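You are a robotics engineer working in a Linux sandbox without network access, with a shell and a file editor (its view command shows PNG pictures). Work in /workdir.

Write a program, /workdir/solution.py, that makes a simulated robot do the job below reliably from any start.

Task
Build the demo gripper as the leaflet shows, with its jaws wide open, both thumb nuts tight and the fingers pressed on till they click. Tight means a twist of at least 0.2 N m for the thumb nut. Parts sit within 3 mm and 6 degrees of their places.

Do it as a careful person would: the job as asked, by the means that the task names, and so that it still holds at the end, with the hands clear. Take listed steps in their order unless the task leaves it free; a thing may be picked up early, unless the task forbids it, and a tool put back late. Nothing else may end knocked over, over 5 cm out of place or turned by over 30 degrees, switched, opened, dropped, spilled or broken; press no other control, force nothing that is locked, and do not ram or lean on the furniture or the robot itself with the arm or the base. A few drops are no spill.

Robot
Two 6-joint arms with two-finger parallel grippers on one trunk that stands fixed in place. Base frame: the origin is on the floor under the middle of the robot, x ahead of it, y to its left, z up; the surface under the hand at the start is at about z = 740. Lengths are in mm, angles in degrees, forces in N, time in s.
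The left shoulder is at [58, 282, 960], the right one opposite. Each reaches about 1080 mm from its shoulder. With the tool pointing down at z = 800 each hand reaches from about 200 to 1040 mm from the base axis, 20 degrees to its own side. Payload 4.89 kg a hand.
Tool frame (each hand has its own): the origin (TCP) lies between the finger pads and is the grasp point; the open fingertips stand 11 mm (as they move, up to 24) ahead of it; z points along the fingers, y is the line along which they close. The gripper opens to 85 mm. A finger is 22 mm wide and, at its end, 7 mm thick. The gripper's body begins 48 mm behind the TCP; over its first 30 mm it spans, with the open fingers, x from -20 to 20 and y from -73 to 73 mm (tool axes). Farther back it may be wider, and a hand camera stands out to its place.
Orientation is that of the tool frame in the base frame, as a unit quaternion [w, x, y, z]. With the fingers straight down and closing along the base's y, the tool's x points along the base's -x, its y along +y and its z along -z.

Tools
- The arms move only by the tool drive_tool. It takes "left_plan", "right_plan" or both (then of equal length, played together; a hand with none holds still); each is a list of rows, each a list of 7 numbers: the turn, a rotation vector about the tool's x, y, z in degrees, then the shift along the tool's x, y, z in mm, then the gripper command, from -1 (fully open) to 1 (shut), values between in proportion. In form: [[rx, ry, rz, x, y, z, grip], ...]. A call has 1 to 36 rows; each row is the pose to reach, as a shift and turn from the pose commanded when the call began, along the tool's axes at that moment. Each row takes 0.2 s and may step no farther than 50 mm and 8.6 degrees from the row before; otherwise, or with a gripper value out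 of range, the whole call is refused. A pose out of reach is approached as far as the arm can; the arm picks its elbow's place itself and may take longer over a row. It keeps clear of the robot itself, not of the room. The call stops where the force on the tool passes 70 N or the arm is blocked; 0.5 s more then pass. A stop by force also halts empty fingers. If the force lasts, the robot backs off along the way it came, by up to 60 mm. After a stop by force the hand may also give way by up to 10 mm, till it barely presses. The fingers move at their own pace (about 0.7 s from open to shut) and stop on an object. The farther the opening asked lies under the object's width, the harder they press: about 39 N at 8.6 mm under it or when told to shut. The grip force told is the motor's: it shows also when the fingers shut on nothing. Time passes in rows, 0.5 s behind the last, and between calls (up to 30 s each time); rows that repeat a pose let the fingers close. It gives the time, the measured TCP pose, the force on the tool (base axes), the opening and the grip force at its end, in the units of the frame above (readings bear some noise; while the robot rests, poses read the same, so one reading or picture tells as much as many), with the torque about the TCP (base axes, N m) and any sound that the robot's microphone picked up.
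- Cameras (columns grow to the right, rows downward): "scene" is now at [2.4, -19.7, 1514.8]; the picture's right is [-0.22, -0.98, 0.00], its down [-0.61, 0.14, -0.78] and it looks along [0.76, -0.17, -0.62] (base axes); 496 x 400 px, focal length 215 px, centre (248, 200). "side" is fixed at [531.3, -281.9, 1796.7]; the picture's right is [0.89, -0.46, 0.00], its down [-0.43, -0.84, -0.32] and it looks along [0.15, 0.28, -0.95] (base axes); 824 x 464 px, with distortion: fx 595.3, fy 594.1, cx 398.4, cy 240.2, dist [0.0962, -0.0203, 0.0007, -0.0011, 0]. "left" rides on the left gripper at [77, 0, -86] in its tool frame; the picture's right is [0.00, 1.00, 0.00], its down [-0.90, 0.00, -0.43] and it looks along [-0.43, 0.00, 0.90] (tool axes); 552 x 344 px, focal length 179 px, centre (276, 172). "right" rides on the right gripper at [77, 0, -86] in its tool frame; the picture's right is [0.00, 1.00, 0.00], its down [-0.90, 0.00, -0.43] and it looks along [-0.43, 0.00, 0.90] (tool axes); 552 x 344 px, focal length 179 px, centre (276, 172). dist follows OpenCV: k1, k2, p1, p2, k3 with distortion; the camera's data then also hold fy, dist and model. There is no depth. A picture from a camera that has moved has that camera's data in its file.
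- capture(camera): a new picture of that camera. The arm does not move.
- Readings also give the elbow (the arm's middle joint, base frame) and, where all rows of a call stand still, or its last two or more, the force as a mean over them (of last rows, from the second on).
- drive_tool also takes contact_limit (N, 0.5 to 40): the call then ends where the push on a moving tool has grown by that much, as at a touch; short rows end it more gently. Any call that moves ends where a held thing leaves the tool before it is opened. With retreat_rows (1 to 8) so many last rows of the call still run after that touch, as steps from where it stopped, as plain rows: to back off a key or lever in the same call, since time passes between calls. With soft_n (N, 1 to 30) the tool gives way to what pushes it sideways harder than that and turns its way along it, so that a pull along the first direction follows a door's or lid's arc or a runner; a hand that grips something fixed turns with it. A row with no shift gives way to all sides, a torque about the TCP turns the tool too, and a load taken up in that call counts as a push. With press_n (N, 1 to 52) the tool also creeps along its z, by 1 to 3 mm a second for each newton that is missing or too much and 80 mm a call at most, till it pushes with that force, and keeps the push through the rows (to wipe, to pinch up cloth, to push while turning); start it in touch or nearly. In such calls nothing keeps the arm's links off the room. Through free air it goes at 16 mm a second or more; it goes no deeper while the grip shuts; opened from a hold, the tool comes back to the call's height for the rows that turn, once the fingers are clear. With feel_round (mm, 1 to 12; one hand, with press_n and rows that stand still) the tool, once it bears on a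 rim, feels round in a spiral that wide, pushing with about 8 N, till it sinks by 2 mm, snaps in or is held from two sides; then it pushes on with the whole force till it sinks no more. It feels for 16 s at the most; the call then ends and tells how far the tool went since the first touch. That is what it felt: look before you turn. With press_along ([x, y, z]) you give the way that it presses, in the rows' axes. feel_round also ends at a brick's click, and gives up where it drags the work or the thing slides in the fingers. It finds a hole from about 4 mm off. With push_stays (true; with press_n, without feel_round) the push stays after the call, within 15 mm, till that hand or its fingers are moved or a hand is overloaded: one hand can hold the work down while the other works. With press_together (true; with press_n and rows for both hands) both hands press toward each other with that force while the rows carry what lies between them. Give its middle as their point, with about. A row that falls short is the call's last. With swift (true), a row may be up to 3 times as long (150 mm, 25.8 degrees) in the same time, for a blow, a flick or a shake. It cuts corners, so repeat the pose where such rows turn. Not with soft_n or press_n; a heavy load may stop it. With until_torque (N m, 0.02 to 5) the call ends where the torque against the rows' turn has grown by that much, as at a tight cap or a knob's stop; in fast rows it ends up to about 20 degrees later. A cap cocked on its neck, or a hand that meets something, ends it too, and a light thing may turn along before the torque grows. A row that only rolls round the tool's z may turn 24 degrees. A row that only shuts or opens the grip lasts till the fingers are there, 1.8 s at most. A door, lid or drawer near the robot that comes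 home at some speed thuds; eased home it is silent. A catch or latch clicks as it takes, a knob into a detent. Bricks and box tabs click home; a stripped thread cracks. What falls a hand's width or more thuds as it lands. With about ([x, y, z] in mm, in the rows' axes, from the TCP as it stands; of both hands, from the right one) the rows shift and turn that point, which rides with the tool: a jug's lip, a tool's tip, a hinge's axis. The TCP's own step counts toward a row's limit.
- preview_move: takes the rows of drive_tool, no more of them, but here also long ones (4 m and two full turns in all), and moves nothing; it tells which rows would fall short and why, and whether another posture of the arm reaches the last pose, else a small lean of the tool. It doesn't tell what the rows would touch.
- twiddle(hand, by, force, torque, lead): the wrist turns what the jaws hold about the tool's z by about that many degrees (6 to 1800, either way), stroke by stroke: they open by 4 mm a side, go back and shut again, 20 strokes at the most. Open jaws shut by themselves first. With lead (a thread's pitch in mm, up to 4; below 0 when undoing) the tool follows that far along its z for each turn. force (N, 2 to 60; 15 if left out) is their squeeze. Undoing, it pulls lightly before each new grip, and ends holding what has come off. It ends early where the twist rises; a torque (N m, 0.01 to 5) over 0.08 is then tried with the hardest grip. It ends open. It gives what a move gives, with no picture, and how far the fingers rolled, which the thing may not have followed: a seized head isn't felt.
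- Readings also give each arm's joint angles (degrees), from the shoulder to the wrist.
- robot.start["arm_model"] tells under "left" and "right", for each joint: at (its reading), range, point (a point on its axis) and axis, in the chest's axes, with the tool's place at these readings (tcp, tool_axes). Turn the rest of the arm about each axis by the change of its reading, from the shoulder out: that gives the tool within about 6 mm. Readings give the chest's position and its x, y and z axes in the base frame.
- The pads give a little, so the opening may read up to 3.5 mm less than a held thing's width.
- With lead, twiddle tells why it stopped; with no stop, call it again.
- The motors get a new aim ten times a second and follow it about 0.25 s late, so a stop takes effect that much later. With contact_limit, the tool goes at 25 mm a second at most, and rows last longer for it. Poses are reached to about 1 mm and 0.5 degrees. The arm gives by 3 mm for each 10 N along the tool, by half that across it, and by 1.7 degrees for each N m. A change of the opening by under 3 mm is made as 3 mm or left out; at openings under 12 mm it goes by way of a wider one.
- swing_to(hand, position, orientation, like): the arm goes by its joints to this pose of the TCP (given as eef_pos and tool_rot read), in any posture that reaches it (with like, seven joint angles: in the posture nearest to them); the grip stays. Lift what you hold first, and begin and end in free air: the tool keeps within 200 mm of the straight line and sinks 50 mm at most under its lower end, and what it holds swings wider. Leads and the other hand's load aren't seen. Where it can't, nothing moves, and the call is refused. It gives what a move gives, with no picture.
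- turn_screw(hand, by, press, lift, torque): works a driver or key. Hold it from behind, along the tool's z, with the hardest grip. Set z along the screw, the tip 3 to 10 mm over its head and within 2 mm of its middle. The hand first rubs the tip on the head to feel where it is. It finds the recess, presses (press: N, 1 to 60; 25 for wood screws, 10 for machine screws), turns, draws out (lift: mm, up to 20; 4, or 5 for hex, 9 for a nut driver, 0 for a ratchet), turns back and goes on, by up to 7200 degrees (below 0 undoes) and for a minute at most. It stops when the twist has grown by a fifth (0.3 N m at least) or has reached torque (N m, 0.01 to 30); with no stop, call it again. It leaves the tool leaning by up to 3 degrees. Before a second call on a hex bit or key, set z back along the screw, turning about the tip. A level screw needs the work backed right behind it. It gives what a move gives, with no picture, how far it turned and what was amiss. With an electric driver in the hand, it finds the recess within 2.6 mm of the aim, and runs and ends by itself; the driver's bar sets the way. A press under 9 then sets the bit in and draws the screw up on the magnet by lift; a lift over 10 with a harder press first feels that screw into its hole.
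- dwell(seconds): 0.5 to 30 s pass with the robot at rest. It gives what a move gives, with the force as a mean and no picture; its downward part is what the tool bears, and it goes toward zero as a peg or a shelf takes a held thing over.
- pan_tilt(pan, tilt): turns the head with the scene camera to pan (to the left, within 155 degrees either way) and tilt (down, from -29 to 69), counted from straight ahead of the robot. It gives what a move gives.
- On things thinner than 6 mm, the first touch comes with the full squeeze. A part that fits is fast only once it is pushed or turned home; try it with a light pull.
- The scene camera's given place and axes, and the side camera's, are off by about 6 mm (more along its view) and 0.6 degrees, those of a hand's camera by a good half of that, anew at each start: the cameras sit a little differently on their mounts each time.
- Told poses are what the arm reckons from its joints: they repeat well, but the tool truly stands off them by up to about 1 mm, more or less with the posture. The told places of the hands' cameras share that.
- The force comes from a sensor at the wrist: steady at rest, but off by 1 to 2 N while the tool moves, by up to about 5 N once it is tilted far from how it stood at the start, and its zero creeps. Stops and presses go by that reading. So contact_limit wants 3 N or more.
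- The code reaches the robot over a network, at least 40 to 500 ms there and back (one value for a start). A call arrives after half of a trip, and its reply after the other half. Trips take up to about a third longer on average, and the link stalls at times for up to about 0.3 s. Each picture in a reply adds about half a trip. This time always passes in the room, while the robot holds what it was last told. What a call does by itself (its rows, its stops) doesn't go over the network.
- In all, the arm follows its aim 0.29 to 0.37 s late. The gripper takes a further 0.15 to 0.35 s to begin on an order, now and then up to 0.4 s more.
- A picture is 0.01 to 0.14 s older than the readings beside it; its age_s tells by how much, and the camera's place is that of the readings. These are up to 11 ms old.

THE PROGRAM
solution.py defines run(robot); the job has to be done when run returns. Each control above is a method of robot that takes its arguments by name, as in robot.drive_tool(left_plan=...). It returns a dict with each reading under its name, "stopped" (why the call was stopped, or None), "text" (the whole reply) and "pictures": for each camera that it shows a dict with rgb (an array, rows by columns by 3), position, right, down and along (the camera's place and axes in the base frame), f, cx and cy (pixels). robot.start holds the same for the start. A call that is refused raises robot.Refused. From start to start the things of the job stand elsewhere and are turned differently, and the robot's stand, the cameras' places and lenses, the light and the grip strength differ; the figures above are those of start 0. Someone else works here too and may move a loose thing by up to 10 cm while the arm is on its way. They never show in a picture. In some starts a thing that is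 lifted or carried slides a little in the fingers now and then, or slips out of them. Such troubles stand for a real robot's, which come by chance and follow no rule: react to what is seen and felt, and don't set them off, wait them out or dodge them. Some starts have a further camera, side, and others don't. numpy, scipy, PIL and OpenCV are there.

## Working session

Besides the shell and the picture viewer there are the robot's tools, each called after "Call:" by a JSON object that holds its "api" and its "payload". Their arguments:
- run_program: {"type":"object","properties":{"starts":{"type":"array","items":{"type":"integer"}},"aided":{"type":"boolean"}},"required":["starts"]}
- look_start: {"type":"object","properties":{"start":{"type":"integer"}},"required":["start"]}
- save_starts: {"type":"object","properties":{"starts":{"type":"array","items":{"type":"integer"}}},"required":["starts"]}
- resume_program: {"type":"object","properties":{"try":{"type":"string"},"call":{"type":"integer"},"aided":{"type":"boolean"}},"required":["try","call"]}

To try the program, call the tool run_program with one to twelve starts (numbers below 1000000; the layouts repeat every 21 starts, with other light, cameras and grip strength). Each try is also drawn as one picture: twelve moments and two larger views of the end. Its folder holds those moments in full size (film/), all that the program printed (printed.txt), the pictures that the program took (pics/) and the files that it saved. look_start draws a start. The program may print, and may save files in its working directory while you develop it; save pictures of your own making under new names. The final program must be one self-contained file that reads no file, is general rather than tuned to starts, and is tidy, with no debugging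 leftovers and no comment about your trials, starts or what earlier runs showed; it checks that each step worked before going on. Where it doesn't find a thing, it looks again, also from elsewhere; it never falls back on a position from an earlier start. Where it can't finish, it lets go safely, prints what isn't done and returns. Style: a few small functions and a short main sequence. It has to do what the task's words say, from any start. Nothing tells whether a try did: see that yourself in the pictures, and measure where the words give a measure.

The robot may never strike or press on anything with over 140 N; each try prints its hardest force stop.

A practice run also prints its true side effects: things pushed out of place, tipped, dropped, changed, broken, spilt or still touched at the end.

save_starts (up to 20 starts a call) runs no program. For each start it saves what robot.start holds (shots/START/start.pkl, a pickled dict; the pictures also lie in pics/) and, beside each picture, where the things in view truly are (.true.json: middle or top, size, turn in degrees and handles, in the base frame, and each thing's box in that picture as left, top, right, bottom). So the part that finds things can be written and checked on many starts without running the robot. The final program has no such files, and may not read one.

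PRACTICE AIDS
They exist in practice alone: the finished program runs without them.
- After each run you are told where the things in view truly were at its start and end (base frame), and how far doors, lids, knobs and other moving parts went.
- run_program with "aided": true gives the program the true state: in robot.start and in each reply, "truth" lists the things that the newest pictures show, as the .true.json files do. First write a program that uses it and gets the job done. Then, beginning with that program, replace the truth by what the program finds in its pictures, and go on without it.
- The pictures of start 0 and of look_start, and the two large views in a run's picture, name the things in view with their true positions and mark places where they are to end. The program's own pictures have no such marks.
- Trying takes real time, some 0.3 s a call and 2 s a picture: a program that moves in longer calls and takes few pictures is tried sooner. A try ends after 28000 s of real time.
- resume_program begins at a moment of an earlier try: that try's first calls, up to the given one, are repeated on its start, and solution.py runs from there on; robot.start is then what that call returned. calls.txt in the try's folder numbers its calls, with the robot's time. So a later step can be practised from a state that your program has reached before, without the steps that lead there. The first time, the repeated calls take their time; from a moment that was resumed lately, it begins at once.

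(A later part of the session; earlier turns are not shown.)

Call:
{"api": "run_program", "payload": {"starts": [1001,1002,1003,1004,1005,1006,1007,1008,1009,1010]}}

```text
start 1001: the program ran to its end; ended at 1467 s after 591 calls; force stops 0; side effects: none; picture: runs/027_start1001/film.png
truly, at the start (base frame, mm): gripper body middle [802.0, -146.0, 779.0], turned 38.0 degrees; flanged bush middle [627.0, 98.0, 746.0], turned 143.0 degrees; pinion gear middle [683.0, 249.0, 745.0], turned 173.0 degrees; jaw rack middle [704.0, 349.0, 759.0], turned -157.0 degrees; jaw rack middle [721.0, 56.0, 759.0], turned 15.0 degrees; gripper cover middle [937.0, 224.0, 750.0], turned 178.0 degrees; thumb nut middle [655.0, -232.0, 747.0], turned -34.0 degrees; gripper finger middle [815.0, -341.0, 771.0], turned -134.0 degrees; thumb nut middle [772.0, -19.0, 747.0], turned 67.0 degrees; gripper finger middle [935.0, -9.0, 771.0], turned 18.0 degrees
truly, at the end (base frame, mm): gripper body middle [803.0, -146.0, 779.0], turned 37.0 degrees; flanged bush middle [803.0, -146.0, 792.0], turned 120.0 degrees; pinion gear middle [803.0, -146.0, 793.0], turned 69.0 degrees; jaw rack middle [789.0, -166.0, 802.0], turned 37.0 degrees; jaw rack middle [818.0, -127.0, 802.0], turned -143.0 degrees; gripper cover middle [803.0, -146.0, 809.0], turned -143.0 degrees; thumb nut middle [825.0, -176.0, 812.0], turned -66.0 degrees; gripper finger middle [766.0, -174.0, 836.0], turned 37.0 degrees; thumb nut middle [780.0, -117.0, 812.0], turned 20.0 degrees; gripper finger middle [841.0, -118.0, 836.0], turned -144.0 degrees
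The gripper is built.

start 1002: the program ran to its end; ended at 1402 s after 563 calls; force stops 0; side effects: none; picture: runs/027_start1002/film.png
truly, at the start (base frame, mm): gripper body middle [798.0, -79.0, 779.0], turned -13.0 degrees; flanged bush middle [703.0, 97.0, 746.0], turned -59.0 degrees; pinion gear middle [727.0, 394.0, 745.0], turned 106.0 degrees; jaw rack middle [730.0, 259.0, 759.0], turned 3.0 degrees; jaw rack middle [646.0, 282.0, 759.0], turned 79.0 degrees; gripper cover middle [955.0, 342.0, 750.0], turned 174.0 degrees; thumb nut middle [638.0, -112.0, 747.0], turned -158.0 degrees; gripper finger middle [609.0, -185.0, 771.0], turned -129.0 degrees; thumb nut middle [675.0, -280.0, 747.0], turned -20.0 degrees; gripper finger middle [943.0, 20.0, 771.0], turned -20.0 degrees
truly, at the end (base frame, mm): gripper body middle [798.0, -79.0, 779.0], turned -13.0 degrees; flanged bush middle [798.0, -79.0, 792.0], turned -72.0 degrees; pinion gear middle [798.0, -79.0, 793.0], turned 17.0 degrees; jaw rack middle [773.0, -81.0, 802.0], turned -13.0 degrees; jaw rack middle [823.0, -78.0, 802.0], turned 167.0 degrees; gripper cover middle [798.0, -80.0, 809.0], turned 166.0 degrees; thumb nut middle [806.0, -43.0, 812.0], turned -164.0 degrees; gripper finger middle [844.0, -91.0, 836.0], turned 166.0 degrees; thumb nut middle [789.0, -115.0, 812.0], turned -8.0 degrees; gripper finger middle [752.0, -69.0, 836.0], turned -14.0 degrees
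The gripper is built.

start 1003: the program ran to its end; ended at 1516 s after 580 calls; force stops 0; side effects: none; picture: runs/027_start1003/film.png
truly, at the start (base frame, mm): gripper body middle [857.0, 12.0, 779.0], turned -2.0 degrees; flanged bush middle [695.0, 88.0, 746.0], turned -93.0 degrees; pinion gear middle [818.0, 317.0, 745.0], turned 57.0 degrees; jaw rack middle [701.0, 213.0, 759.0], turned 168.0 degrees; jaw rack middle [868.0, 134.0, 759.0], turned -94.0 degrees; gripper cover middle [1002.0, 203.0, 750.0], turned -87.0 degrees; thumb nut middle [682.0, -223.0, 747.0], turned 154.0 degrees; gripper finger middle [810.0, -146.0, 771.0], turned -134.0 degrees; thumb nut middle [981.0, -49.0, 747.0], turned 18.0 degrees; gripper finger middle [676.0, -57.0, 771.0], turned -135.0 degrees
truly, at the end (base frame, mm): gripper body middle [787.0, -17.0, 779.0], turned -2.0 degrees; flanged bush middle [787.0, -17.0, 792.0], turned -44.0 degrees; pinion gear middle [787.0, -17.0, 793.0], turned -32.0 degrees; jaw rack middle [812.0, -11.0, 802.0], turned 178.0 degrees; jaw rack middle [763.0, -23.0, 802.0], turned -2.0 degrees; gripper cover middle [787.0, -17.0, 809.0], turned 178.0 degrees; thumb nut middle [786.0, -54.0, 812.0], turned 172.0 degrees; gripper finger middle [835.0, -18.0, 836.0], turned 178.0 degrees; thumb nut middle [788.0, 20.0, 812.0], turned 19.0 degrees; gripper finger middle [740.0, -15.0, 836.0], turned -1.0 degrees
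Setback: the bush is no longer where it was seen
The gripper is built.

start 1004: the program ran to its end; ended at 1618 s after 594 calls; force stops 0; side effects: none; picture: runs/027_start1004/film.png
truly, at the start (base frame, mm): gripper body middle [755.0, -12.0, 779.0], turned 77.0 degrees; flanged bush middle [785.0, 181.0, 746.0], turned -27.0 degrees; pinion gear middle [621.0, 65.0, 745.0], turned 71.0 degrees; jaw rack middle [741.0, 266.0, 759.0], turned -99.0 degrees; jaw rack middle [625.0, 185.0, 759.0], turned -60.0 degrees; gripper cover middle [901.0, 276.0, 750.0], turned 76.0 degrees; thumb nut middle [630.0, 12.0, 747.0], turned 51.0 degrees; gripper finger middle [928.0, 170.0, 771.0], turned -80.0 degrees; thumb nut middle [872.0, -130.0, 747.0], turned -18.0 degrees; gripper finger middle [814.0, -132.0, 771.0], turned -39.0 degrees
truly, at the end (base frame, mm): gripper body middle [755.0, -12.0, 779.0], turned 76.0 degrees; flanged bush middle [755.0, -12.0, 792.0], turned -3.0 degrees; pinion gear middle [755.0, -12.0, 793.0], turned 47.0 degrees; jaw rack middle [756.0, -37.0, 802.0], turned 76.0 degrees; jaw rack middle [754.0, 13.0, 802.0], turned -103.0 degrees; gripper cover middle [755.0, -12.0, 809.0], turned 77.0 degrees; thumb nut middle [791.0, -21.0, 812.0], turned 14.0 degrees; gripper finger middle [744.0, -59.0, 836.0], turned 77.0 degrees; thumb nut middle [719.0, -4.0, 812.0], turned -58.0 degrees; gripper finger middle [766.0, 34.0, 836.0], turned -103.0 degrees
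Setback: the bush slipped out of the left hand
Setback: the nut slipped out of the right hand
The gripper is built.

start 1005: the program ran to its end; ended at 1897 s after 658 calls; force stops 0; side effects: none; picture: runs/027_start1005/film.png
truly, at the start (base frame, mm): gripper body middle [812.0, 7.0, 779.0], turned -98.0 degrees; flanged bush middle [788.0, 242.0, 746.0], turned -100.0 degrees; pinion gear middle [889.0, 248.0, 745.0], turned 118.0 degrees; jaw rack middle [695.0, 233.0, 759.0], turned 163.0 degrees; jaw rack middle [964.0, -74.0, 759.0], turned 161.0 degrees; gripper cover middle [956.0, 91.0, 750.0], turned -71.0 degrees; thumb nut middle [773.0, 196.0, 747.0], turned 130.0 degrees; gripper finger middle [671.0, -179.0, 771.0], turned -101.0 degrees; thumb nut middle [687.0, -124.0, 747.0], turned 137.0 degrees; gripper finger middle [888.0, -238.0, 771.0], turned -134.0 degrees
truly, at the end (base frame, mm): gripper body middle [811.0, 8.0, 779.0], turned -98.0 degrees; flanged bush middle [810.0, 8.0, 792.0], turned -125.0 degrees; pinion gear middle [811.0, 7.0, 793.0], turned 111.0 degrees; jaw rack middle [814.0, -17.0, 802.0], turned 81.0 degrees; jaw rack middle [808.0, 32.0, 802.0], turned -98.0 degrees; gripper cover middle [810.0, 8.0, 809.0], turned -99.0 degrees; thumb nut middle [774.0, 13.0, 812.0], turned 82.0 degrees; gripper finger middle [804.0, -39.0, 836.0], turned 82.0 degrees; thumb nut middle [847.0, 2.0, 812.0], turned 104.0 degrees; gripper finger middle [818.0, 54.0, 836.0], turned -98.0 degrees
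Setback: the cover slipped out of the left hand
Setback: the finger slipped out of the right hand
Setback: the finger is no longer where it was seen
The gripper is built.

start 1006: the program ran to its end; ended at 1395 s after 594 calls; force stops 0; side effects: none; picture: runs/027_start1006/film.png
truly, at the start (base frame, mm): gripper body middle [720.0, -25.0, 779.0], turned 109.0 degrees; flanged bush middle [741.0, 97.0, 746.0], turned -96.0 degrees; pinion gear middle [753.0, 210.0, 745.0], turned 132.0 degrees; jaw rack middle [923.0, 29.0, 759.0], turned -40.0 degrees; jaw rack middle [834.0, 104.0, 759.0], turned -86.0 degrees; gripper cover middle [958.0, 216.0, 750.0], turned -164.0 degrees; thumb nut middle [825.0, -304.0, 747.0], turned -117.0 degrees; gripper finger middle [817.0, -487.0, 771.0], turned -131.0 degrees; thumb nut middle [972.0, -314.0, 747.0], turned 96.0 degrees; gripper finger middle [711.0, -351.0, 771.0], turned 120.0 degrees
truly, at the end (base frame, mm): gripper body middle [718.0, -26.0, 779.0], turned 108.0 degrees; flanged bush middle [718.0, -26.0, 792.0], turned -135.0 degrees; pinion gear middle [718.0, -26.0, 793.0], turned 139.0 degrees; jaw rack middle [704.0, -6.0, 802.0], turned -72.0 degrees; jaw rack middle [732.0, -47.0, 802.0], turned 108.0 degrees; gripper cover middle [718.0, -26.0, 809.0], turned 108.0 degrees; thumb nut middle [753.0, -15.0, 812.0], turned -139.0 degrees; gripper finger middle [733.0, -71.0, 836.0], turned 109.0 degrees; thumb nut middle [683.0, -38.0, 812.0], turned 74.0 degrees; gripper finger middle [703.0, 18.0, 836.0], turned -72.0 degrees
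Setback: the nut is no longer where it was seen
The gripper is built.

start 1007: the program ran to its end; ended at 1596 s after 629 calls; force stops 0; side effects: none; picture: runs/027_start1007/film.png
truly, at the start (base frame, mm): gripper body middle [856.0, 52.0, 779.0], turned -63.0 degrees; flanged bush middle [1011.0, 39.0, 746.0], turned 3.0 degrees; pinion gear middle [784.0, 181.0, 745.0], turned 97.0 degrees; jaw rack middle [964.0, 244.0, 759.0], turned -16.0 degrees; jaw rack middle [820.0, 248.0, 759.0], turned -157.0 degrees; gripper cover middle [895.0, 411.0, 750.0], turned -71.0 degrees; thumb nut middle [850.0, -221.0, 747.0], turned -143.0 degrees; gripper finger middle [983.0, -209.0, 771.0], turned 34.0 degrees; thumb nut middle [913.0, -300.0, 747.0], turned 41.0 degrees; gripper finger middle [954.0, -130.0, 771.0], turned -95.0 degrees
truly, at the end (base frame, mm): gripper body middle [820.0, 61.0, 779.0], turned -65.0 degrees; flanged bush middle [820.0, 60.0, 792.0], turned -17.0 degrees; pinion gear middle [820.0, 60.0, 793.0], turned 146.0 degrees; jaw rack middle [836.0, 42.0, 802.0], turned 115.0 degrees; jaw rack middle [803.0, 79.0, 802.0], turned -65.0 degrees; gripper cover middle [820.0, 61.0, 809.0], turned -65.0 degrees; thumb nut middle [853.0, 76.0, 812.0], turned -134.0 degrees; gripper finger middle [800.0, 103.0, 836.0], turned -66.0 degrees; thumb nut middle [786.0, 45.0, 812.0], turned 32.0 degrees; gripper finger middle [840.0, 18.0, 836.0], turned 115.0 degrees
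The gripper is built.

start 1008: the program ran to its end; ended at 1390 s after 541 calls; force stops 0; side effects: none; picture: runs/027_start1008/film.png
truly, at the start (base frame, mm): gripper body middle [687.0, -35.0, 779.0], turned -111.0 degrees; flanged bush middle [933.0, -61.0, 746.0], turned 104.0 degrees; pinion gear middle [656.0, 256.0, 745.0], turned 140.0 degrees; jaw rack middle [652.0, 122.0, 759.0], turned -132.0 degrees; jaw rack middle [829.0, -32.0, 759.0], turned -114.0 degrees; gripper cover middle [802.0, 221.0, 750.0], turned -169.0 degrees; thumb nut middle [880.0, -184.0, 747.0], turned 82.0 degrees; gripper finger middle [827.0, -120.0, 771.0], turned 160.0 degrees; thumb nut middle [756.0, -340.0, 747.0], turned 36.0 degrees; gripper finger middle [875.0, 50.0, 771.0], turned 141.0 degrees
truly, at the end (base frame, mm): gripper body middle [686.0, -36.0, 779.0], turned -110.0 degrees; flanged bush middle [687.0, -36.0, 792.0], turned 114.0 degrees; pinion gear middle [687.0, -36.0, 793.0], turned 101.0 degrees; jaw rack middle [689.0, -11.0, 802.0], turned -111.0 degrees; jaw rack middle [685.0, -61.0, 802.0], turned 70.0 degrees; gripper cover middle [687.0, -36.0, 809.0], turned 70.0 degrees; thumb nut middle [652.0, -23.0, 812.0], turned 84.0 degrees; gripper finger middle [670.0, -80.0, 836.0], turned 70.0 degrees; thumb nut middle [721.0, -49.0, 812.0], turned 36.0 degrees; gripper finger middle [703.0, 8.0, 836.0], turned -111.0 degrees
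The gripper is built.

start 1009: the program ran to its end; ended at 1534 s after 615 calls; force stops 0; side effects: none; picture: runs/027_start1009/film.png
truly, at the start (base frame, mm): gripper body middle [865.0, -63.0, 779.0], turned -11.0 degrees; flanged bush middle [725.0, -35.0, 746.0], turned -16.0 degrees; pinion gear middle [717.0, 184.0, 745.0], turned 124.0 degrees; jaw rack middle [702.0, -140.0, 759.0], turned 115.0 degrees; jaw rack middle [843.0, 76.0, 759.0], turned 28.0 degrees; gripper cover middle [984.0, 265.0, 750.0], turned -23.0 degrees; thumb nut middle [695.0, -258.0, 747.0], turned 94.0 degrees; gripper finger middle [640.0, 7.0, 771.0], turned 93.0 degrees; thumb nut middle [818.0, -200.0, 747.0], turned -13.0 degrees; gripper finger middle [893.0, -238.0, 771.0], turned 89.0 degrees
truly, at the end (base frame, mm): gripper body middle [828.0, -83.0, 779.0], turned -11.0 degrees; flanged bush middle [828.0, -83.0, 792.0], turned 3.0 degrees; pinion gear middle [828.0, -83.0, 793.0], turned 169.0 degrees; jaw rack middle [853.0, -80.0, 802.0], turned 169.0 degrees; jaw rack middle [804.0, -85.0, 802.0], turned -12.0 degrees; gripper cover middle [828.0, -82.0, 809.0], turned -11.0 degrees; thumb nut middle [821.0, -119.0, 812.0], turned 83.0 degrees; gripper finger middle [782.0, -73.0, 836.0], turned -12.0 degrees; thumb nut middle [835.0, -46.0, 812.0], turned -31.0 degrees; gripper finger middle [875.0, -92.0, 836.0], turned 169.0 degrees
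Setback: the finger has slid too far between the pads
The gripper is built.

start 1010: the program ran to its end; ended at 1401 s after 556 calls; force stops 0; side effects: none; picture: runs/027_start1010/film.png
truly, at the start (base frame, mm): gripper body middle [832.0, -114.0, 779.0], turned -109.0 degrees; flanged bush middle [715.0, -116.0, 746.0], turned -126.0 degrees; pinion gear middle [623.0, 71.0, 745.0], turned -122.0 degrees; jaw rack middle [672.0, 194.0, 759.0], turned -3.0 degrees; jaw rack middle [729.0, 62.0, 759.0], turned -84.0 degrees; gripper cover middle [951.0, 107.0, 750.0], turned 62.0 degrees; thumb nut middle [947.0, -283.0, 747.0], turned -163.0 degrees; gripper finger middle [771.0, -294.0, 771.0], turned -132.0 degrees; thumb nut middle [729.0, -224.0, 747.0], turned -93.0 degrees; gripper finger middle [773.0, -371.0, 771.0], turned 101.0 degrees
truly, at the end (base frame, mm): gripper body middle [831.0, -114.0, 779.0], turned -109.0 degrees; flanged bush middle [831.0, -114.0, 792.0], turned -130.0 degrees; pinion gear middle [831.0, -114.0, 793.0], turned -169.0 degrees; jaw rack middle [830.0, -139.0, 802.0], turned 71.0 degrees; jaw rack middle [833.0, -89.0, 802.0], turned -109.0 degrees; gripper cover middle [831.0, -114.0, 809.0], turned 71.0 degrees; thumb nut middle [866.0, -126.0, 812.0], turned -175.0 degrees; gripper finger middle [816.0, -158.0, 836.0], turned 71.0 degrees; thumb nut middle [796.0, -102.0, 812.0], turned -104.0 degrees; gripper finger middle [847.0, -69.0, 836.0], turned -109.0 degrees
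The gripper is built.
```

```bash
cd /workdir && cmp solution.py final_v4.py && echo same && wc -l solution.py && ls runs | tail -12 && ls runs/027_start1004 && grep -nE "open\(|np\.load|np\.save|imwrite|imread|pickle|truth" solution.py
```

```text
same
1651 solution.py
026_start117
026_start118
027_start1001
027_start1002
027_start1003
027_start1004
027_start1005
027_start1006
027_start1007
027_start1008
027_start1009
027_start1010
calls.txt
film
film.png
pics
printed.txt
solution.py
771:    def open(self, width):
1416:        hand.open(hand.width + RELEASE_PLAY)
1605:        hand.open(25 + RELEASE_PLAY)
```

View /workdir/runs/027_start1004/film.png

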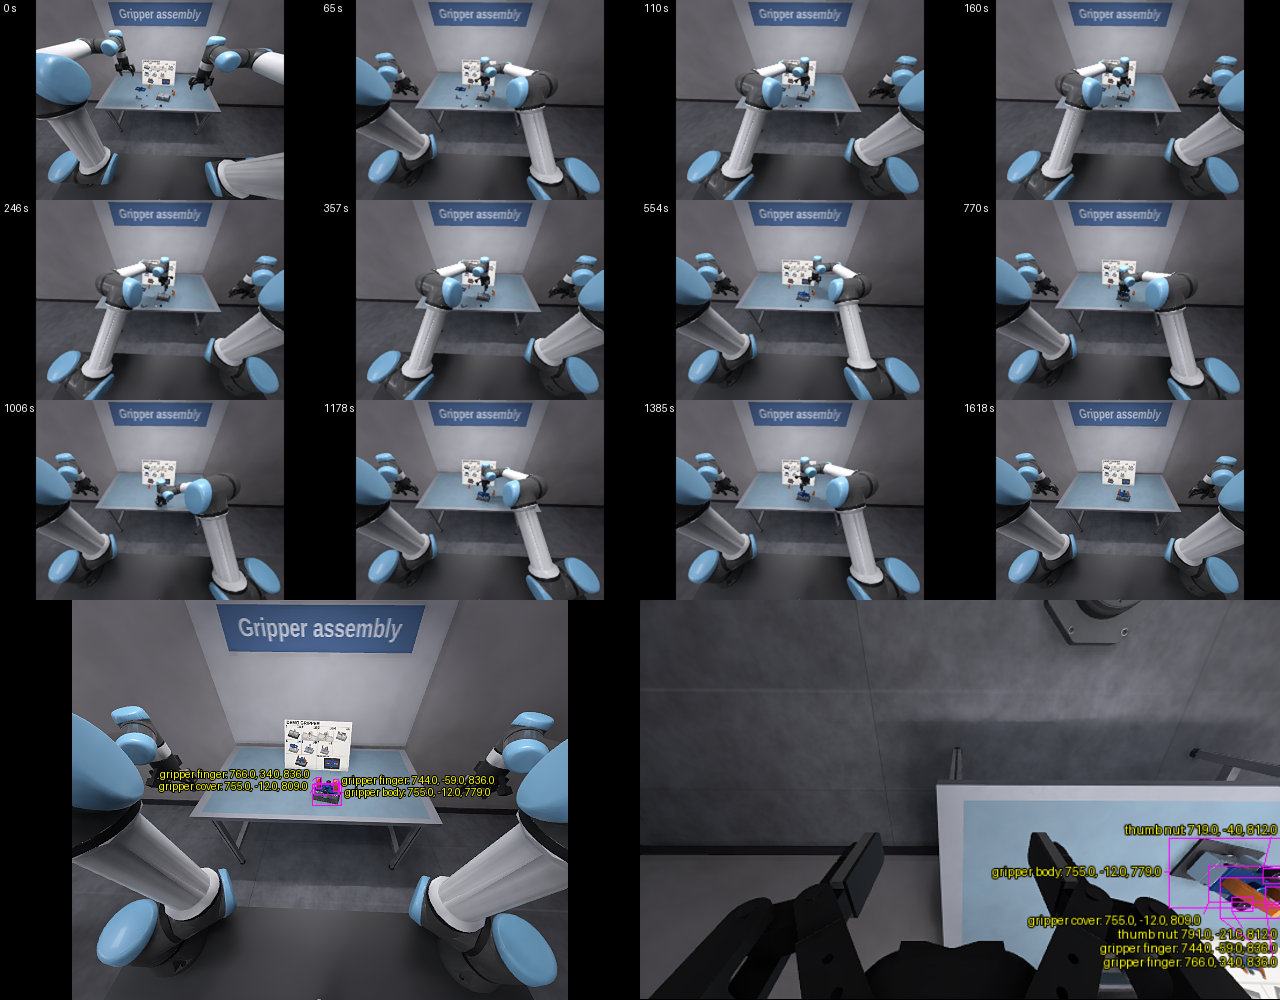

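Call:
{"api": "run_program", "payload": {"starts": [1011,1012,1013,1014,1015,1016,1017,1018,1019,1020,1021]}}

```text
start 1011: the program ran to its end; ended at 1405 s after 569 calls; force stops 0; side effects: none; picture: runs/028_start1011/film.png
truly, at the start (base frame, mm): gripper body middle [864.0, -106.0, 779.0], turned 0.0 degrees; flanged bush middle [808.0, 4.0, 746.0], turned 152.0 degrees; pinion gear middle [645.0, 76.0, 745.0], turned -22.0 degrees; jaw rack middle [677.0, 254.0, 759.0], turned -139.0 degrees; jaw rack middle [722.0, -52.0, 759.0], turned 110.0 degrees; gripper cover middle [785.0, 117.0, 750.0], turned 130.0 degrees; thumb nut middle [653.0, -73.0, 747.0], turned -151.0 degrees; gripper finger middle [725.0, -289.0, 771.0], turned -15.0 degrees; thumb nut middle [719.0, -138.0, 747.0], turned -109.0 degrees; gripper finger middle [873.0, -321.0, 771.0], turned -39.0 degrees
truly, at the end (base frame, mm): gripper body middle [843.0, -146.0, 779.0], turned -2.0 degrees; flanged bush middle [843.0, -146.0, 792.0], turned 151.0 degrees; pinion gear middle [843.0, -146.0, 793.0], turned 31.0 degrees; jaw rack middle [820.0, -152.0, 802.0], turned -1.0 degrees; jaw rack middle [868.0, -139.0, 802.0], turned 178.0 degrees; gripper cover middle [844.0, -146.0, 809.0], turned 178.0 degrees; thumb nut middle [842.0, -183.0, 812.0], turned -150.0 degrees; gripper finger middle [797.0, -144.0, 836.0], turned -2.0 degrees; thumb nut middle [844.0, -109.0, 812.0], turned -103.0 degrees; gripper finger middle [891.0, -147.0, 836.0], turned 179.0 degrees
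The gripper is built.

start 1012: the program ran to its end; ended at 1365 s after 554 calls; force stops 0; side effects: none; picture: runs/028_start1012/film.png
truly, at the start (base frame, mm): gripper body middle [799.0, -13.0, 779.0], turned -76.0 degrees; flanged bush middle [705.0, -76.0, 746.0], turned 64.0 degrees; pinion gear middle [746.0, 287.0, 745.0], turned 75.0 degrees; jaw rack middle [748.0, 121.0, 759.0], turned -35.0 degrees; jaw rack middle [635.0, -94.0, 759.0], turned 142.0 degrees; gripper cover middle [928.0, 231.0, 750.0], turned -24.0 degrees; thumb nut middle [802.0, -173.0, 747.0], turned 129.0 degrees; gripper finger middle [722.0, -267.0, 771.0], turned 27.0 degrees; thumb nut middle [837.0, -228.0, 747.0], turned 38.0 degrees; gripper finger middle [902.0, 5.0, 771.0], turned 55.0 degrees
truly, at the end (base frame, mm): gripper body middle [797.0, -14.0, 779.0], turned -76.0 degrees; flanged bush middle [797.0, -14.0, 792.0], turned 63.0 degrees; pinion gear middle [797.0, -14.0, 793.0], turned 73.0 degrees; jaw rack middle [810.0, -35.0, 802.0], turned 104.0 degrees; jaw rack middle [785.0, 8.0, 802.0], turned -76.0 degrees; gripper cover middle [798.0, -13.0, 809.0], turned -76.0 degrees; thumb nut middle [833.0, -4.0, 812.0], turned 108.0 degrees; gripper finger middle [786.0, 33.0, 836.0], turned -74.0 degrees; thumb nut middle [761.0, -23.0, 812.0], turned 10.0 degrees; gripper finger middle [809.0, -60.0, 836.0], turned 103.0 degrees
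The gripper is built.

start 1013: the program ran to its end; ended at 1468 s after 581 calls; force stops 0; side effects: none; picture: runs/028_start1013/film.png
truly, at the start (base frame, mm): gripper body middle [815.0, -53.0, 779.0], turned -140.0 degrees; flanged bush middle [730.0, 281.0, 746.0], turned 70.0 degrees; pinion gear middle [835.0, 159.0, 745.0], turned -89.0 degrees; jaw rack middle [983.0, 111.0, 759.0], turned -80.0 degrees; jaw rack middle [681.0, 241.0, 759.0], turned 79.0 degrees; gripper cover middle [878.0, 368.0, 750.0], turned -151.0 degrees; thumb nut middle [766.0, 223.0, 747.0], turned 171.0 degrees; gripper finger middle [696.0, -253.0, 771.0], turned -161.0 degrees; thumb nut middle [660.0, 145.0, 747.0], turned 94.0 degrees; gripper finger middle [627.0, -76.0, 771.0], turned 7.0 degrees
truly, at the end (base frame, mm): gripper body middle [813.0, -59.0, 779.0], turned -145.0 degrees; flanged bush middle [814.0, -59.0, 792.0], turned 46.0 degrees; pinion gear middle [814.0, -59.0, 793.0], turned -113.0 degrees; jaw rack middle [829.0, -39.0, 802.0], turned -145.0 degrees; jaw rack middle [798.0, -78.0, 802.0], turned 35.0 degrees; gripper cover middle [814.0, -58.0, 809.0], turned -145.0 degrees; thumb nut middle [792.0, -28.0, 812.0], turned 123.0 degrees; gripper finger middle [853.0, -32.0, 836.0], turned -145.0 degrees; thumb nut middle [834.0, -89.0, 812.0], turned 33.0 degrees; gripper finger middle [775.0, -86.0, 836.0], turned 35.0 degrees
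The gripper is built.

start 1014: the program ran to its end; ended at 1631 s after 650 calls; force stops 0; side effects: none; picture: runs/028_start1014/film.png
truly, at the start (base frame, mm): gripper body middle [720.0, -350.0, 779.0], turned -140.0 degrees; flanged bush middle [849.0, -182.0, 746.0], turned 4.0 degrees; pinion gear middle [780.0, 168.0, 745.0], turned -80.0 degrees; jaw rack middle [774.0, 314.0, 759.0], turned 123.0 degrees; jaw rack middle [962.0, -35.0, 759.0], turned 105.0 degrees; gripper cover middle [922.0, 160.0, 750.0], turned -139.0 degrees; thumb nut middle [760.0, 31.0, 747.0], turned -144.0 degrees; gripper finger middle [901.0, 52.0, 771.0], turned 103.0 degrees; thumb nut middle [832.0, -10.0, 747.0], turned -145.0 degrees; gripper finger middle [792.0, -163.0, 771.0], turned 96.0 degrees
truly, at the end (base frame, mm): gripper body middle [719.0, -348.0, 779.0], turned -142.0 degrees; flanged bush middle [719.0, -348.0, 792.0], turned -2.0 degrees; pinion gear middle [719.0, -348.0, 793.0], turned -171.0 degrees; jaw rack middle [705.0, -369.0, 802.0], turned 38.0 degrees; jaw rack middle [734.0, -328.0, 802.0], turned -142.0 degrees; gripper cover middle [719.0, -349.0, 809.0], turned -141.0 degrees; thumb nut middle [742.0, -377.0, 812.0], turned 165.0 degrees; gripper finger middle [682.0, -378.0, 836.0], turned 39.0 degrees; thumb nut middle [696.0, -319.0, 812.0], turned 169.0 degrees; gripper finger middle [757.0, -319.0, 836.0], turned -141.0 degrees
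Setback: the rack slipped out of the right hand
The gripper is built.

start 1015: the program ran to its end; ended at 1670 s after 646 calls; force stops 0; side effects: none; picture: runs/028_start1015/film.png
truly, at the start (base frame, mm): gripper body middle [779.0, -72.0, 779.0], turned 153.0 degrees; flanged bush middle [771.0, -236.0, 746.0], turned -40.0 degrees; pinion gear middle [691.0, 297.0, 745.0], turned -142.0 degrees; jaw rack middle [824.0, 63.0, 759.0], turned -84.0 degrees; jaw rack middle [664.0, 220.0, 759.0], turned 136.0 degrees; gripper cover middle [909.0, 200.0, 750.0], turned -178.0 degrees; thumb nut middle [775.0, 138.0, 747.0], turned 142.0 degrees; gripper finger middle [902.0, -56.0, 771.0], turned 125.0 degrees; thumb nut middle [618.0, -135.0, 747.0], turned 48.0 degrees; gripper finger middle [821.0, -229.0, 771.0], turned -19.0 degrees
truly, at the end (base frame, mm): gripper body middle [778.0, -73.0, 779.0], turned 152.0 degrees; flanged bush middle [779.0, -73.0, 792.0], turned -24.0 degrees; pinion gear middle [779.0, -72.0, 793.0], turned -88.0 degrees; jaw rack middle [754.0, -67.0, 802.0], turned -28.0 degrees; jaw rack middle [803.0, -77.0, 802.0], turned 152.0 degrees; gripper cover middle [778.0, -72.0, 809.0], turned 152.0 degrees; thumb nut middle [761.0, -105.0, 812.0], turned 60.0 degrees; gripper finger middle [821.0, -95.0, 836.0], turned 153.0 degrees; thumb nut middle [796.0, -40.0, 812.0], turned 34.0 degrees; gripper finger middle [737.0, -50.0, 836.0], turned -28.0 degrees
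Setback: the rack slipped out of the left hand
The gripper is built.

start 1016: the program ran to its end; ended at 1625 s after 661 calls; force stops 0; side effects: none; picture: runs/028_start1016/film.png
truly, at the start (base frame, mm): gripper body middle [839.0, 90.0, 779.0], turned -84.0 degrees; flanged bush middle [934.0, 185.0, 746.0], turned 171.0 degrees; pinion gear middle [747.0, 331.0, 745.0], turned -144.0 degrees; jaw rack middle [690.0, 290.0, 759.0], turned -84.0 degrees; jaw rack middle [712.0, 185.0, 759.0], turned 10.0 degrees; gripper cover middle [902.0, 338.0, 750.0], turned -3.0 degrees; thumb nut middle [905.0, -153.0, 747.0], turned 91.0 degrees; gripper finger middle [841.0, -59.0, 771.0], turned -95.0 degrees; thumb nut middle [949.0, 52.0, 747.0], turned -4.0 degrees; gripper finger middle [884.0, -228.0, 771.0], turned -66.0 degrees
truly, at the end (base frame, mm): gripper body middle [838.0, 90.0, 779.0], turned -84.0 degrees; flanged bush middle [838.0, 90.0, 792.0], turned 160.0 degrees; pinion gear middle [838.0, 90.0, 793.0], turned -144.0 degrees; jaw rack middle [829.0, 113.0, 802.0], turned -85.0 degrees; jaw rack middle [848.0, 66.0, 802.0], turned 96.0 degrees; gripper cover middle [839.0, 90.0, 809.0], turned -84.0 degrees; thumb nut middle [875.0, 93.0, 812.0], turned -162.0 degrees; gripper finger middle [834.0, 137.0, 836.0], turned -86.0 degrees; thumb nut middle [801.0, 86.0, 812.0], turned -36.0 degrees; gripper finger middle [843.0, 42.0, 836.0], turned 96.0 degrees
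Setback: the nut slipped out of the right hand
The gripper is built.

start 1017: the program ran to its end; ended at 1357 s after 569 calls; force stops 0; side effects: none; picture: runs/028_start1017/film.png
truly, at the start (base frame, mm): gripper body middle [683.0, -253.0, 779.0], turned -59.0 degrees; flanged bush middle [654.0, -108.0, 746.0], turned 81.0 degrees; pinion gear middle [697.0, 168.0, 745.0], turned 28.0 degrees; jaw rack middle [800.0, 149.0, 759.0], turned -157.0 degrees; jaw rack middle [877.0, 2.0, 759.0], turned -126.0 degrees; gripper cover middle [803.0, 317.0, 750.0], turned -47.0 degrees; thumb nut middle [801.0, -160.0, 747.0], turned 172.0 degrees; gripper finger middle [862.0, -67.0, 771.0], turned -177.0 degrees; thumb nut middle [838.0, -265.0, 747.0], turned -11.0 degrees; gripper finger middle [896.0, -339.0, 771.0], turned -155.0 degrees
truly, at the end (base frame, mm): gripper body middle [682.0, -253.0, 779.0], turned -59.0 degrees; flanged bush middle [682.0, -253.0, 792.0], turned 67.0 degrees; pinion gear middle [683.0, -253.0, 793.0], turned 1.0 degrees; jaw rack middle [701.0, -269.0, 802.0], turned 121.0 degrees; jaw rack middle [664.0, -235.0, 802.0], turned -60.0 degrees; gripper cover middle [682.0, -253.0, 809.0], turned -60.0 degrees; thumb nut middle [714.0, -234.0, 812.0], turned 133.0 degrees; gripper finger middle [706.0, -293.0, 836.0], turned 120.0 degrees; thumb nut middle [650.0, -272.0, 812.0], turned -37.0 degrees; gripper finger middle [659.0, -212.0, 836.0], turned -60.0 degrees
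The gripper is built.

start 1018: the program ran to its end; ended at 1635 s after 617 calls; force stops 0; side effects: none; picture: runs/028_start1018/film.png
truly, at the start (base frame, mm): gripper body middle [861.0, -19.0, 779.0], turned -105.0 degrees; flanged bush middle [686.0, -192.0, 746.0], turned -39.0 degrees; pinion gear middle [664.0, 77.0, 745.0], turned 108.0 degrees; jaw rack middle [714.0, 151.0, 759.0], turned -103.0 degrees; jaw rack middle [737.0, 45.0, 759.0], turned 78.0 degrees; gripper cover middle [852.0, 237.0, 750.0], turned -104.0 degrees; thumb nut middle [820.0, -177.0, 747.0], turned -112.0 degrees; gripper finger middle [795.0, -417.0, 771.0], turned -29.0 degrees; thumb nut middle [791.0, -341.0, 747.0], turned -132.0 degrees; gripper finger middle [698.0, -280.0, 771.0], turned 144.0 degrees
truly, at the end (base frame, mm): gripper body middle [811.0, -38.0, 779.0], turned -107.0 degrees; flanged bush middle [811.0, -38.0, 792.0], turned -58.0 degrees; pinion gear middle [811.0, -38.0, 793.0], turned 75.0 degrees; jaw rack middle [812.0, -13.0, 802.0], turned -107.0 degrees; jaw rack middle [811.0, -63.0, 802.0], turned 74.0 degrees; gripper cover middle [811.0, -38.0, 809.0], turned -107.0 degrees; thumb nut middle [776.0, -28.0, 812.0], turned -169.0 degrees; gripper finger middle [825.0, 7.0, 836.0], turned -107.0 degrees; thumb nut middle [846.0, -49.0, 812.0], turned -128.0 degrees; gripper finger middle [798.0, -83.0, 836.0], turned 74.0 degrees
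Setback: the rack has slid too far between the pads
Setback: the rack slipped out of the right hand
Setback: the rack slipped out of the left hand
The gripper is built.

start 1019: the program ran to its end; ended at 1480 s after 565 calls; force stops 0; side effects: none; picture: runs/028_start1019/film.png
truly, at the start (base frame, mm): gripper body middle [725.0, 32.0, 779.0], turned 151.0 degrees; flanged bush middle [732.0, 351.0, 746.0], turned 49.0 degrees; pinion gear middle [801.0, 221.0, 745.0], turned -41.0 degrees; jaw rack middle [649.0, 278.0, 759.0], turned -79.0 degrees; jaw rack middle [650.0, 162.0, 759.0], turned -13.0 degrees; gripper cover middle [843.0, 363.0, 750.0], turned -60.0 degrees; thumb nut middle [782.0, 160.0, 747.0], turned 150.0 degrees; gripper finger middle [597.0, 97.0, 771.0], turned 137.0 degrees; thumb nut middle [691.0, -197.0, 747.0], turned 99.0 degrees; gripper finger middle [911.0, 108.0, 771.0], turned -98.0 degrees
truly, at the end (base frame, mm): gripper body middle [723.0, 32.0, 779.0], turned 150.0 degrees; flanged bush middle [723.0, 31.0, 792.0], turned 33.0 degrees; pinion gear middle [723.0, 32.0, 793.0], turned 1.0 degrees; jaw rack middle [747.0, 26.0, 802.0], turned 150.0 degrees; jaw rack middle [699.0, 38.0, 802.0], turned -30.0 degrees; gripper cover middle [723.0, 32.0, 809.0], turned -30.0 degrees; thumb nut middle [705.0, 0.0, 812.0], turned 156.0 degrees; gripper finger middle [683.0, 56.0, 836.0], turned -30.0 degrees; thumb nut middle [742.0, 64.0, 812.0], turned 89.0 degrees; gripper finger middle [764.0, 8.0, 836.0], turned 150.0 degrees
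Setback: the pinion is not between the pads as it should be
The gripper is built.

start 1020: the program ran to its end; ended at 1617 s after 615 calls; force stops 0; side effects: none; picture: runs/028_start1020/film.png
truly, at the start (base frame, mm): gripper body middle [901.0, 104.0, 779.0], turned 152.0 degrees; flanged bush middle [729.0, 191.0, 746.0], turned 18.0 degrees; pinion gear middle [720.0, -126.0, 745.0], turned 87.0 degrees; jaw rack middle [672.0, 95.0, 759.0], turned -5.0 degrees; jaw rack middle [875.0, -18.0, 759.0], turned 177.0 degrees; gripper cover middle [839.0, 283.0, 750.0], turned -153.0 degrees; thumb nut middle [771.0, -168.0, 747.0], turned -138.0 degrees; gripper finger middle [743.0, -52.0, 771.0], turned -73.0 degrees; thumb nut middle [695.0, 42.0, 747.0], turned 170.0 degrees; gripper finger middle [703.0, -230.0, 771.0], turned 118.0 degrees
truly, at the end (base frame, mm): gripper body middle [836.0, 123.0, 779.0], turned 151.0 degrees; flanged bush middle [836.0, 123.0, 792.0], turned 21.0 degrees; pinion gear middle [836.0, 123.0, 793.0], turned -177.0 degrees; jaw rack middle [860.0, 118.0, 802.0], turned 151.0 degrees; jaw rack middle [812.0, 128.0, 802.0], turned -29.0 degrees; gripper cover middle [836.0, 123.0, 809.0], turned 151.0 degrees; thumb nut middle [818.0, 91.0, 812.0], turned -114.0 degrees; gripper finger middle [795.0, 146.0, 836.0], turned -30.0 degrees; thumb nut middle [854.0, 155.0, 812.0], turned 176.0 degrees; gripper finger middle [877.0, 100.0, 836.0], turned 151.0 degrees
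The gripper is built.

start 1021: the program ran to its end; ended at 1547 s after 613 calls; force stops 0; side effects: none; picture: runs/028_start1021/film.png
truly, at the start (base frame, mm): gripper body middle [915.0, -68.0, 779.0], turned -118.0 degrees; flanged bush middle [724.0, 129.0, 746.0], turned 141.0 degrees; pinion gear middle [724.0, 394.0, 745.0], turned -148.0 degrees; jaw rack middle [623.0, 148.0, 759.0], turned -106.0 degrees; jaw rack middle [771.0, -32.0, 759.0], turned 47.0 degrees; gripper cover middle [790.0, 251.0, 750.0], turned 94.0 degrees; thumb nut middle [646.0, -240.0, 747.0], turned 25.0 degrees; gripper finger middle [628.0, -89.0, 771.0], turned -58.0 degrees; thumb nut middle [647.0, -188.0, 747.0], turned 74.0 degrees; gripper finger middle [849.0, -191.0, 771.0], turned 171.0 degrees
truly, at the end (base frame, mm): gripper body middle [839.0, -104.0, 779.0], turned -119.0 degrees; flanged bush middle [839.0, -104.0, 792.0], turned 127.0 degrees; pinion gear middle [839.0, -104.0, 793.0], turned 121.0 degrees; jaw rack middle [845.0, -79.0, 802.0], turned -118.0 degrees; jaw rack middle [834.0, -128.0, 802.0], turned 61.0 degrees; gripper cover middle [839.0, -104.0, 809.0], turned 61.0 degrees; thumb nut middle [807.0, -86.0, 812.0], turned 19.0 degrees; gripper finger middle [862.0, -62.0, 836.0], turned -119.0 degrees; thumb nut middle [872.0, -122.0, 812.0], turned 48.0 degrees; gripper finger middle [817.0, -146.0, 836.0], turned 61.0 degrees
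The gripper is built.
```

```bash
cd /workdir && cmp solution.py runs/028_start1021/solution.py && echo same; for d in runs/027_start* runs/028_start*; do echo "== $d"; cat $d/printed.txt; done; grep -n "TIGHT\|0\.23" solution.py | head; head -5 runs/028_start1018/calls.txt; ls runs/028_start1018/pics | tail -12; ls runs/028_start1018/film
```

```text
same
== runs/027_start1001
The gripper is built.
== runs/027_start1002
The gripper is built.
== runs/027_start1003
Setback: the bush is no longer where it was seen
The gripper is built.
== runs/027_start1004
Setback: the bush slipped out of the left hand
Setback: the nut slipped out of the right hand
The gripper is built.
== runs/027_start1005
Setback: the cover slipped out of the left hand
Setback: the finger slipped out of the right hand
Setback: the finger is no longer where it was seen
The gripper is built.
== runs/027_start1006
Setback: the nut is no longer where it was seen
The gripper is built.
== runs/027_start1007
The gripper is built.
== runs/027_start1008
The gripper is built.
== runs/027_start1009
Setback: the finger has slid too far between the pads
The gripper is built.
== runs/027_start1010
The gripper is built.
== runs/028_start1011
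The gripper is built.
== runs/028_start1012
The gripper is built.
== runs/028_start1013
The gripper is built.
== runs/028_start1014
Setback: the rack slipped out of the right hand
The gripper is built.
== runs/028_start1015
Setback: the rack slipped out of the left hand
The gripper is built.
== runs/028_start1016
Setback: the nut slipped out of the right hand
The gripper is built.
== runs/028_start1017
The gripper is built.
== runs/028_start1018
Setback: the rack has slid too far between the pads
Setback: the rack slipped out of the right hand
Setback: the rack slipped out of the left hand
The gripper is built.
== runs/028_start1019
Setback: the pinion is not between the pads as it should be
The gripper is built.
== runs/028_start1020
The gripper is built.
== runs/028_start1021
The gripper is built.
1205:TIGHT = 0.23  # N m, a little over what is asked for
1573:            if self.look_at_nut(hand, nut) < end + 2 and torque > TIGHT:
1601:                if torque > 1.35 * TIGHT:
1 3.4 s drive_tool
2 7.6 s drive_tool
3 7.7 s capture
4 19.1 s drive_tool
5 19.1 s capture
660_right.json
660_right.png
662_right.json
662_right.png
666_right.json
666_right.png
668_right.json
668_right.png
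670_right.json
670_right.png
672_right.json
672_right.png
00_0s.png
01_62s.png
02_106s.png
03_158s.png
04_230s.png
05_333s.png
06_576s.png
07_804s.png
08_1051s.png
09_1233s.png
10_1444s.png
11_1635s.png
```

View /workdir/runs/028_start1018/film.png

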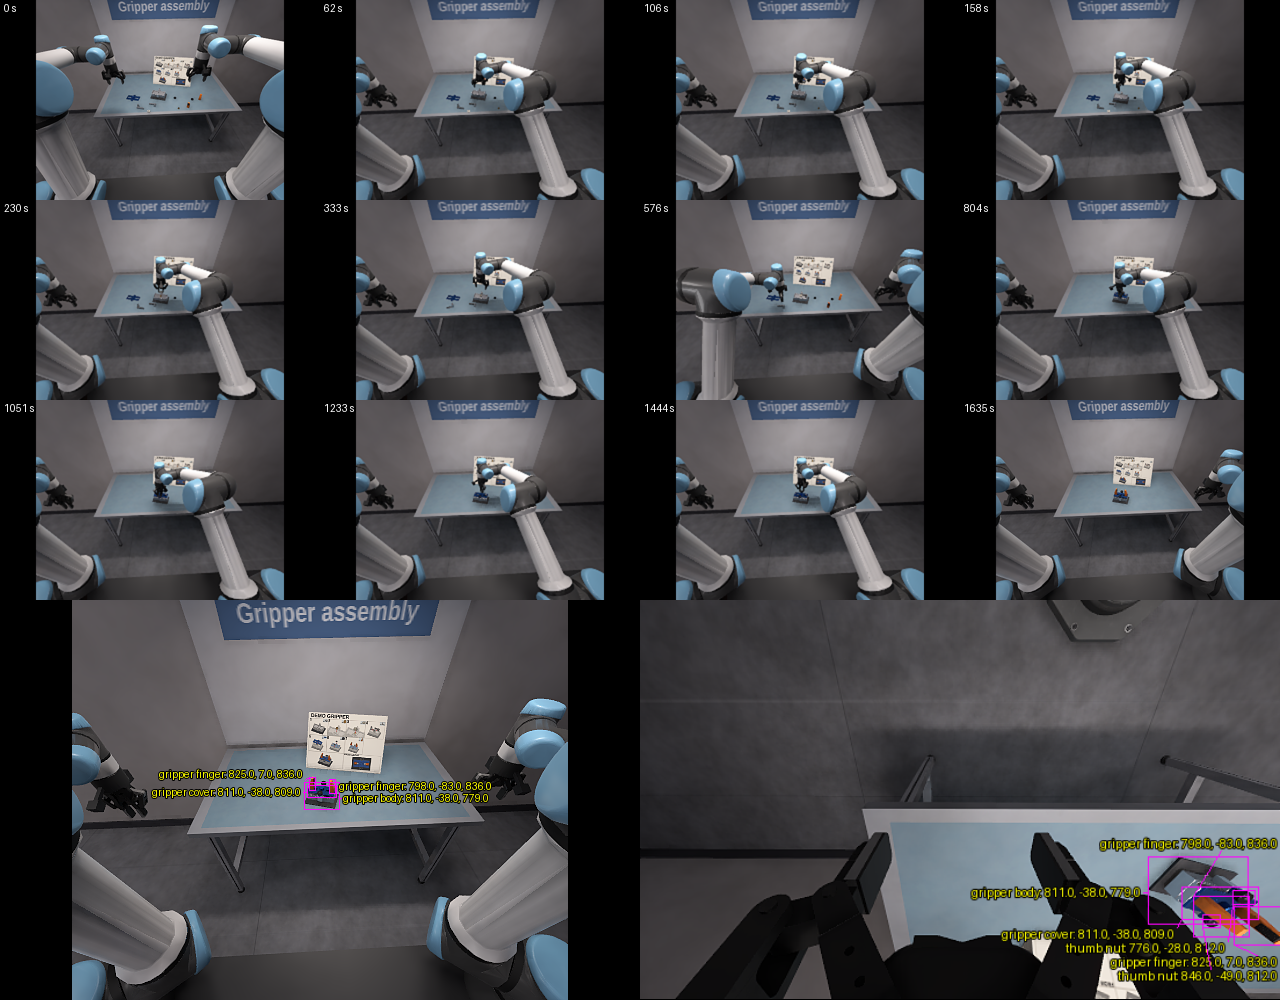

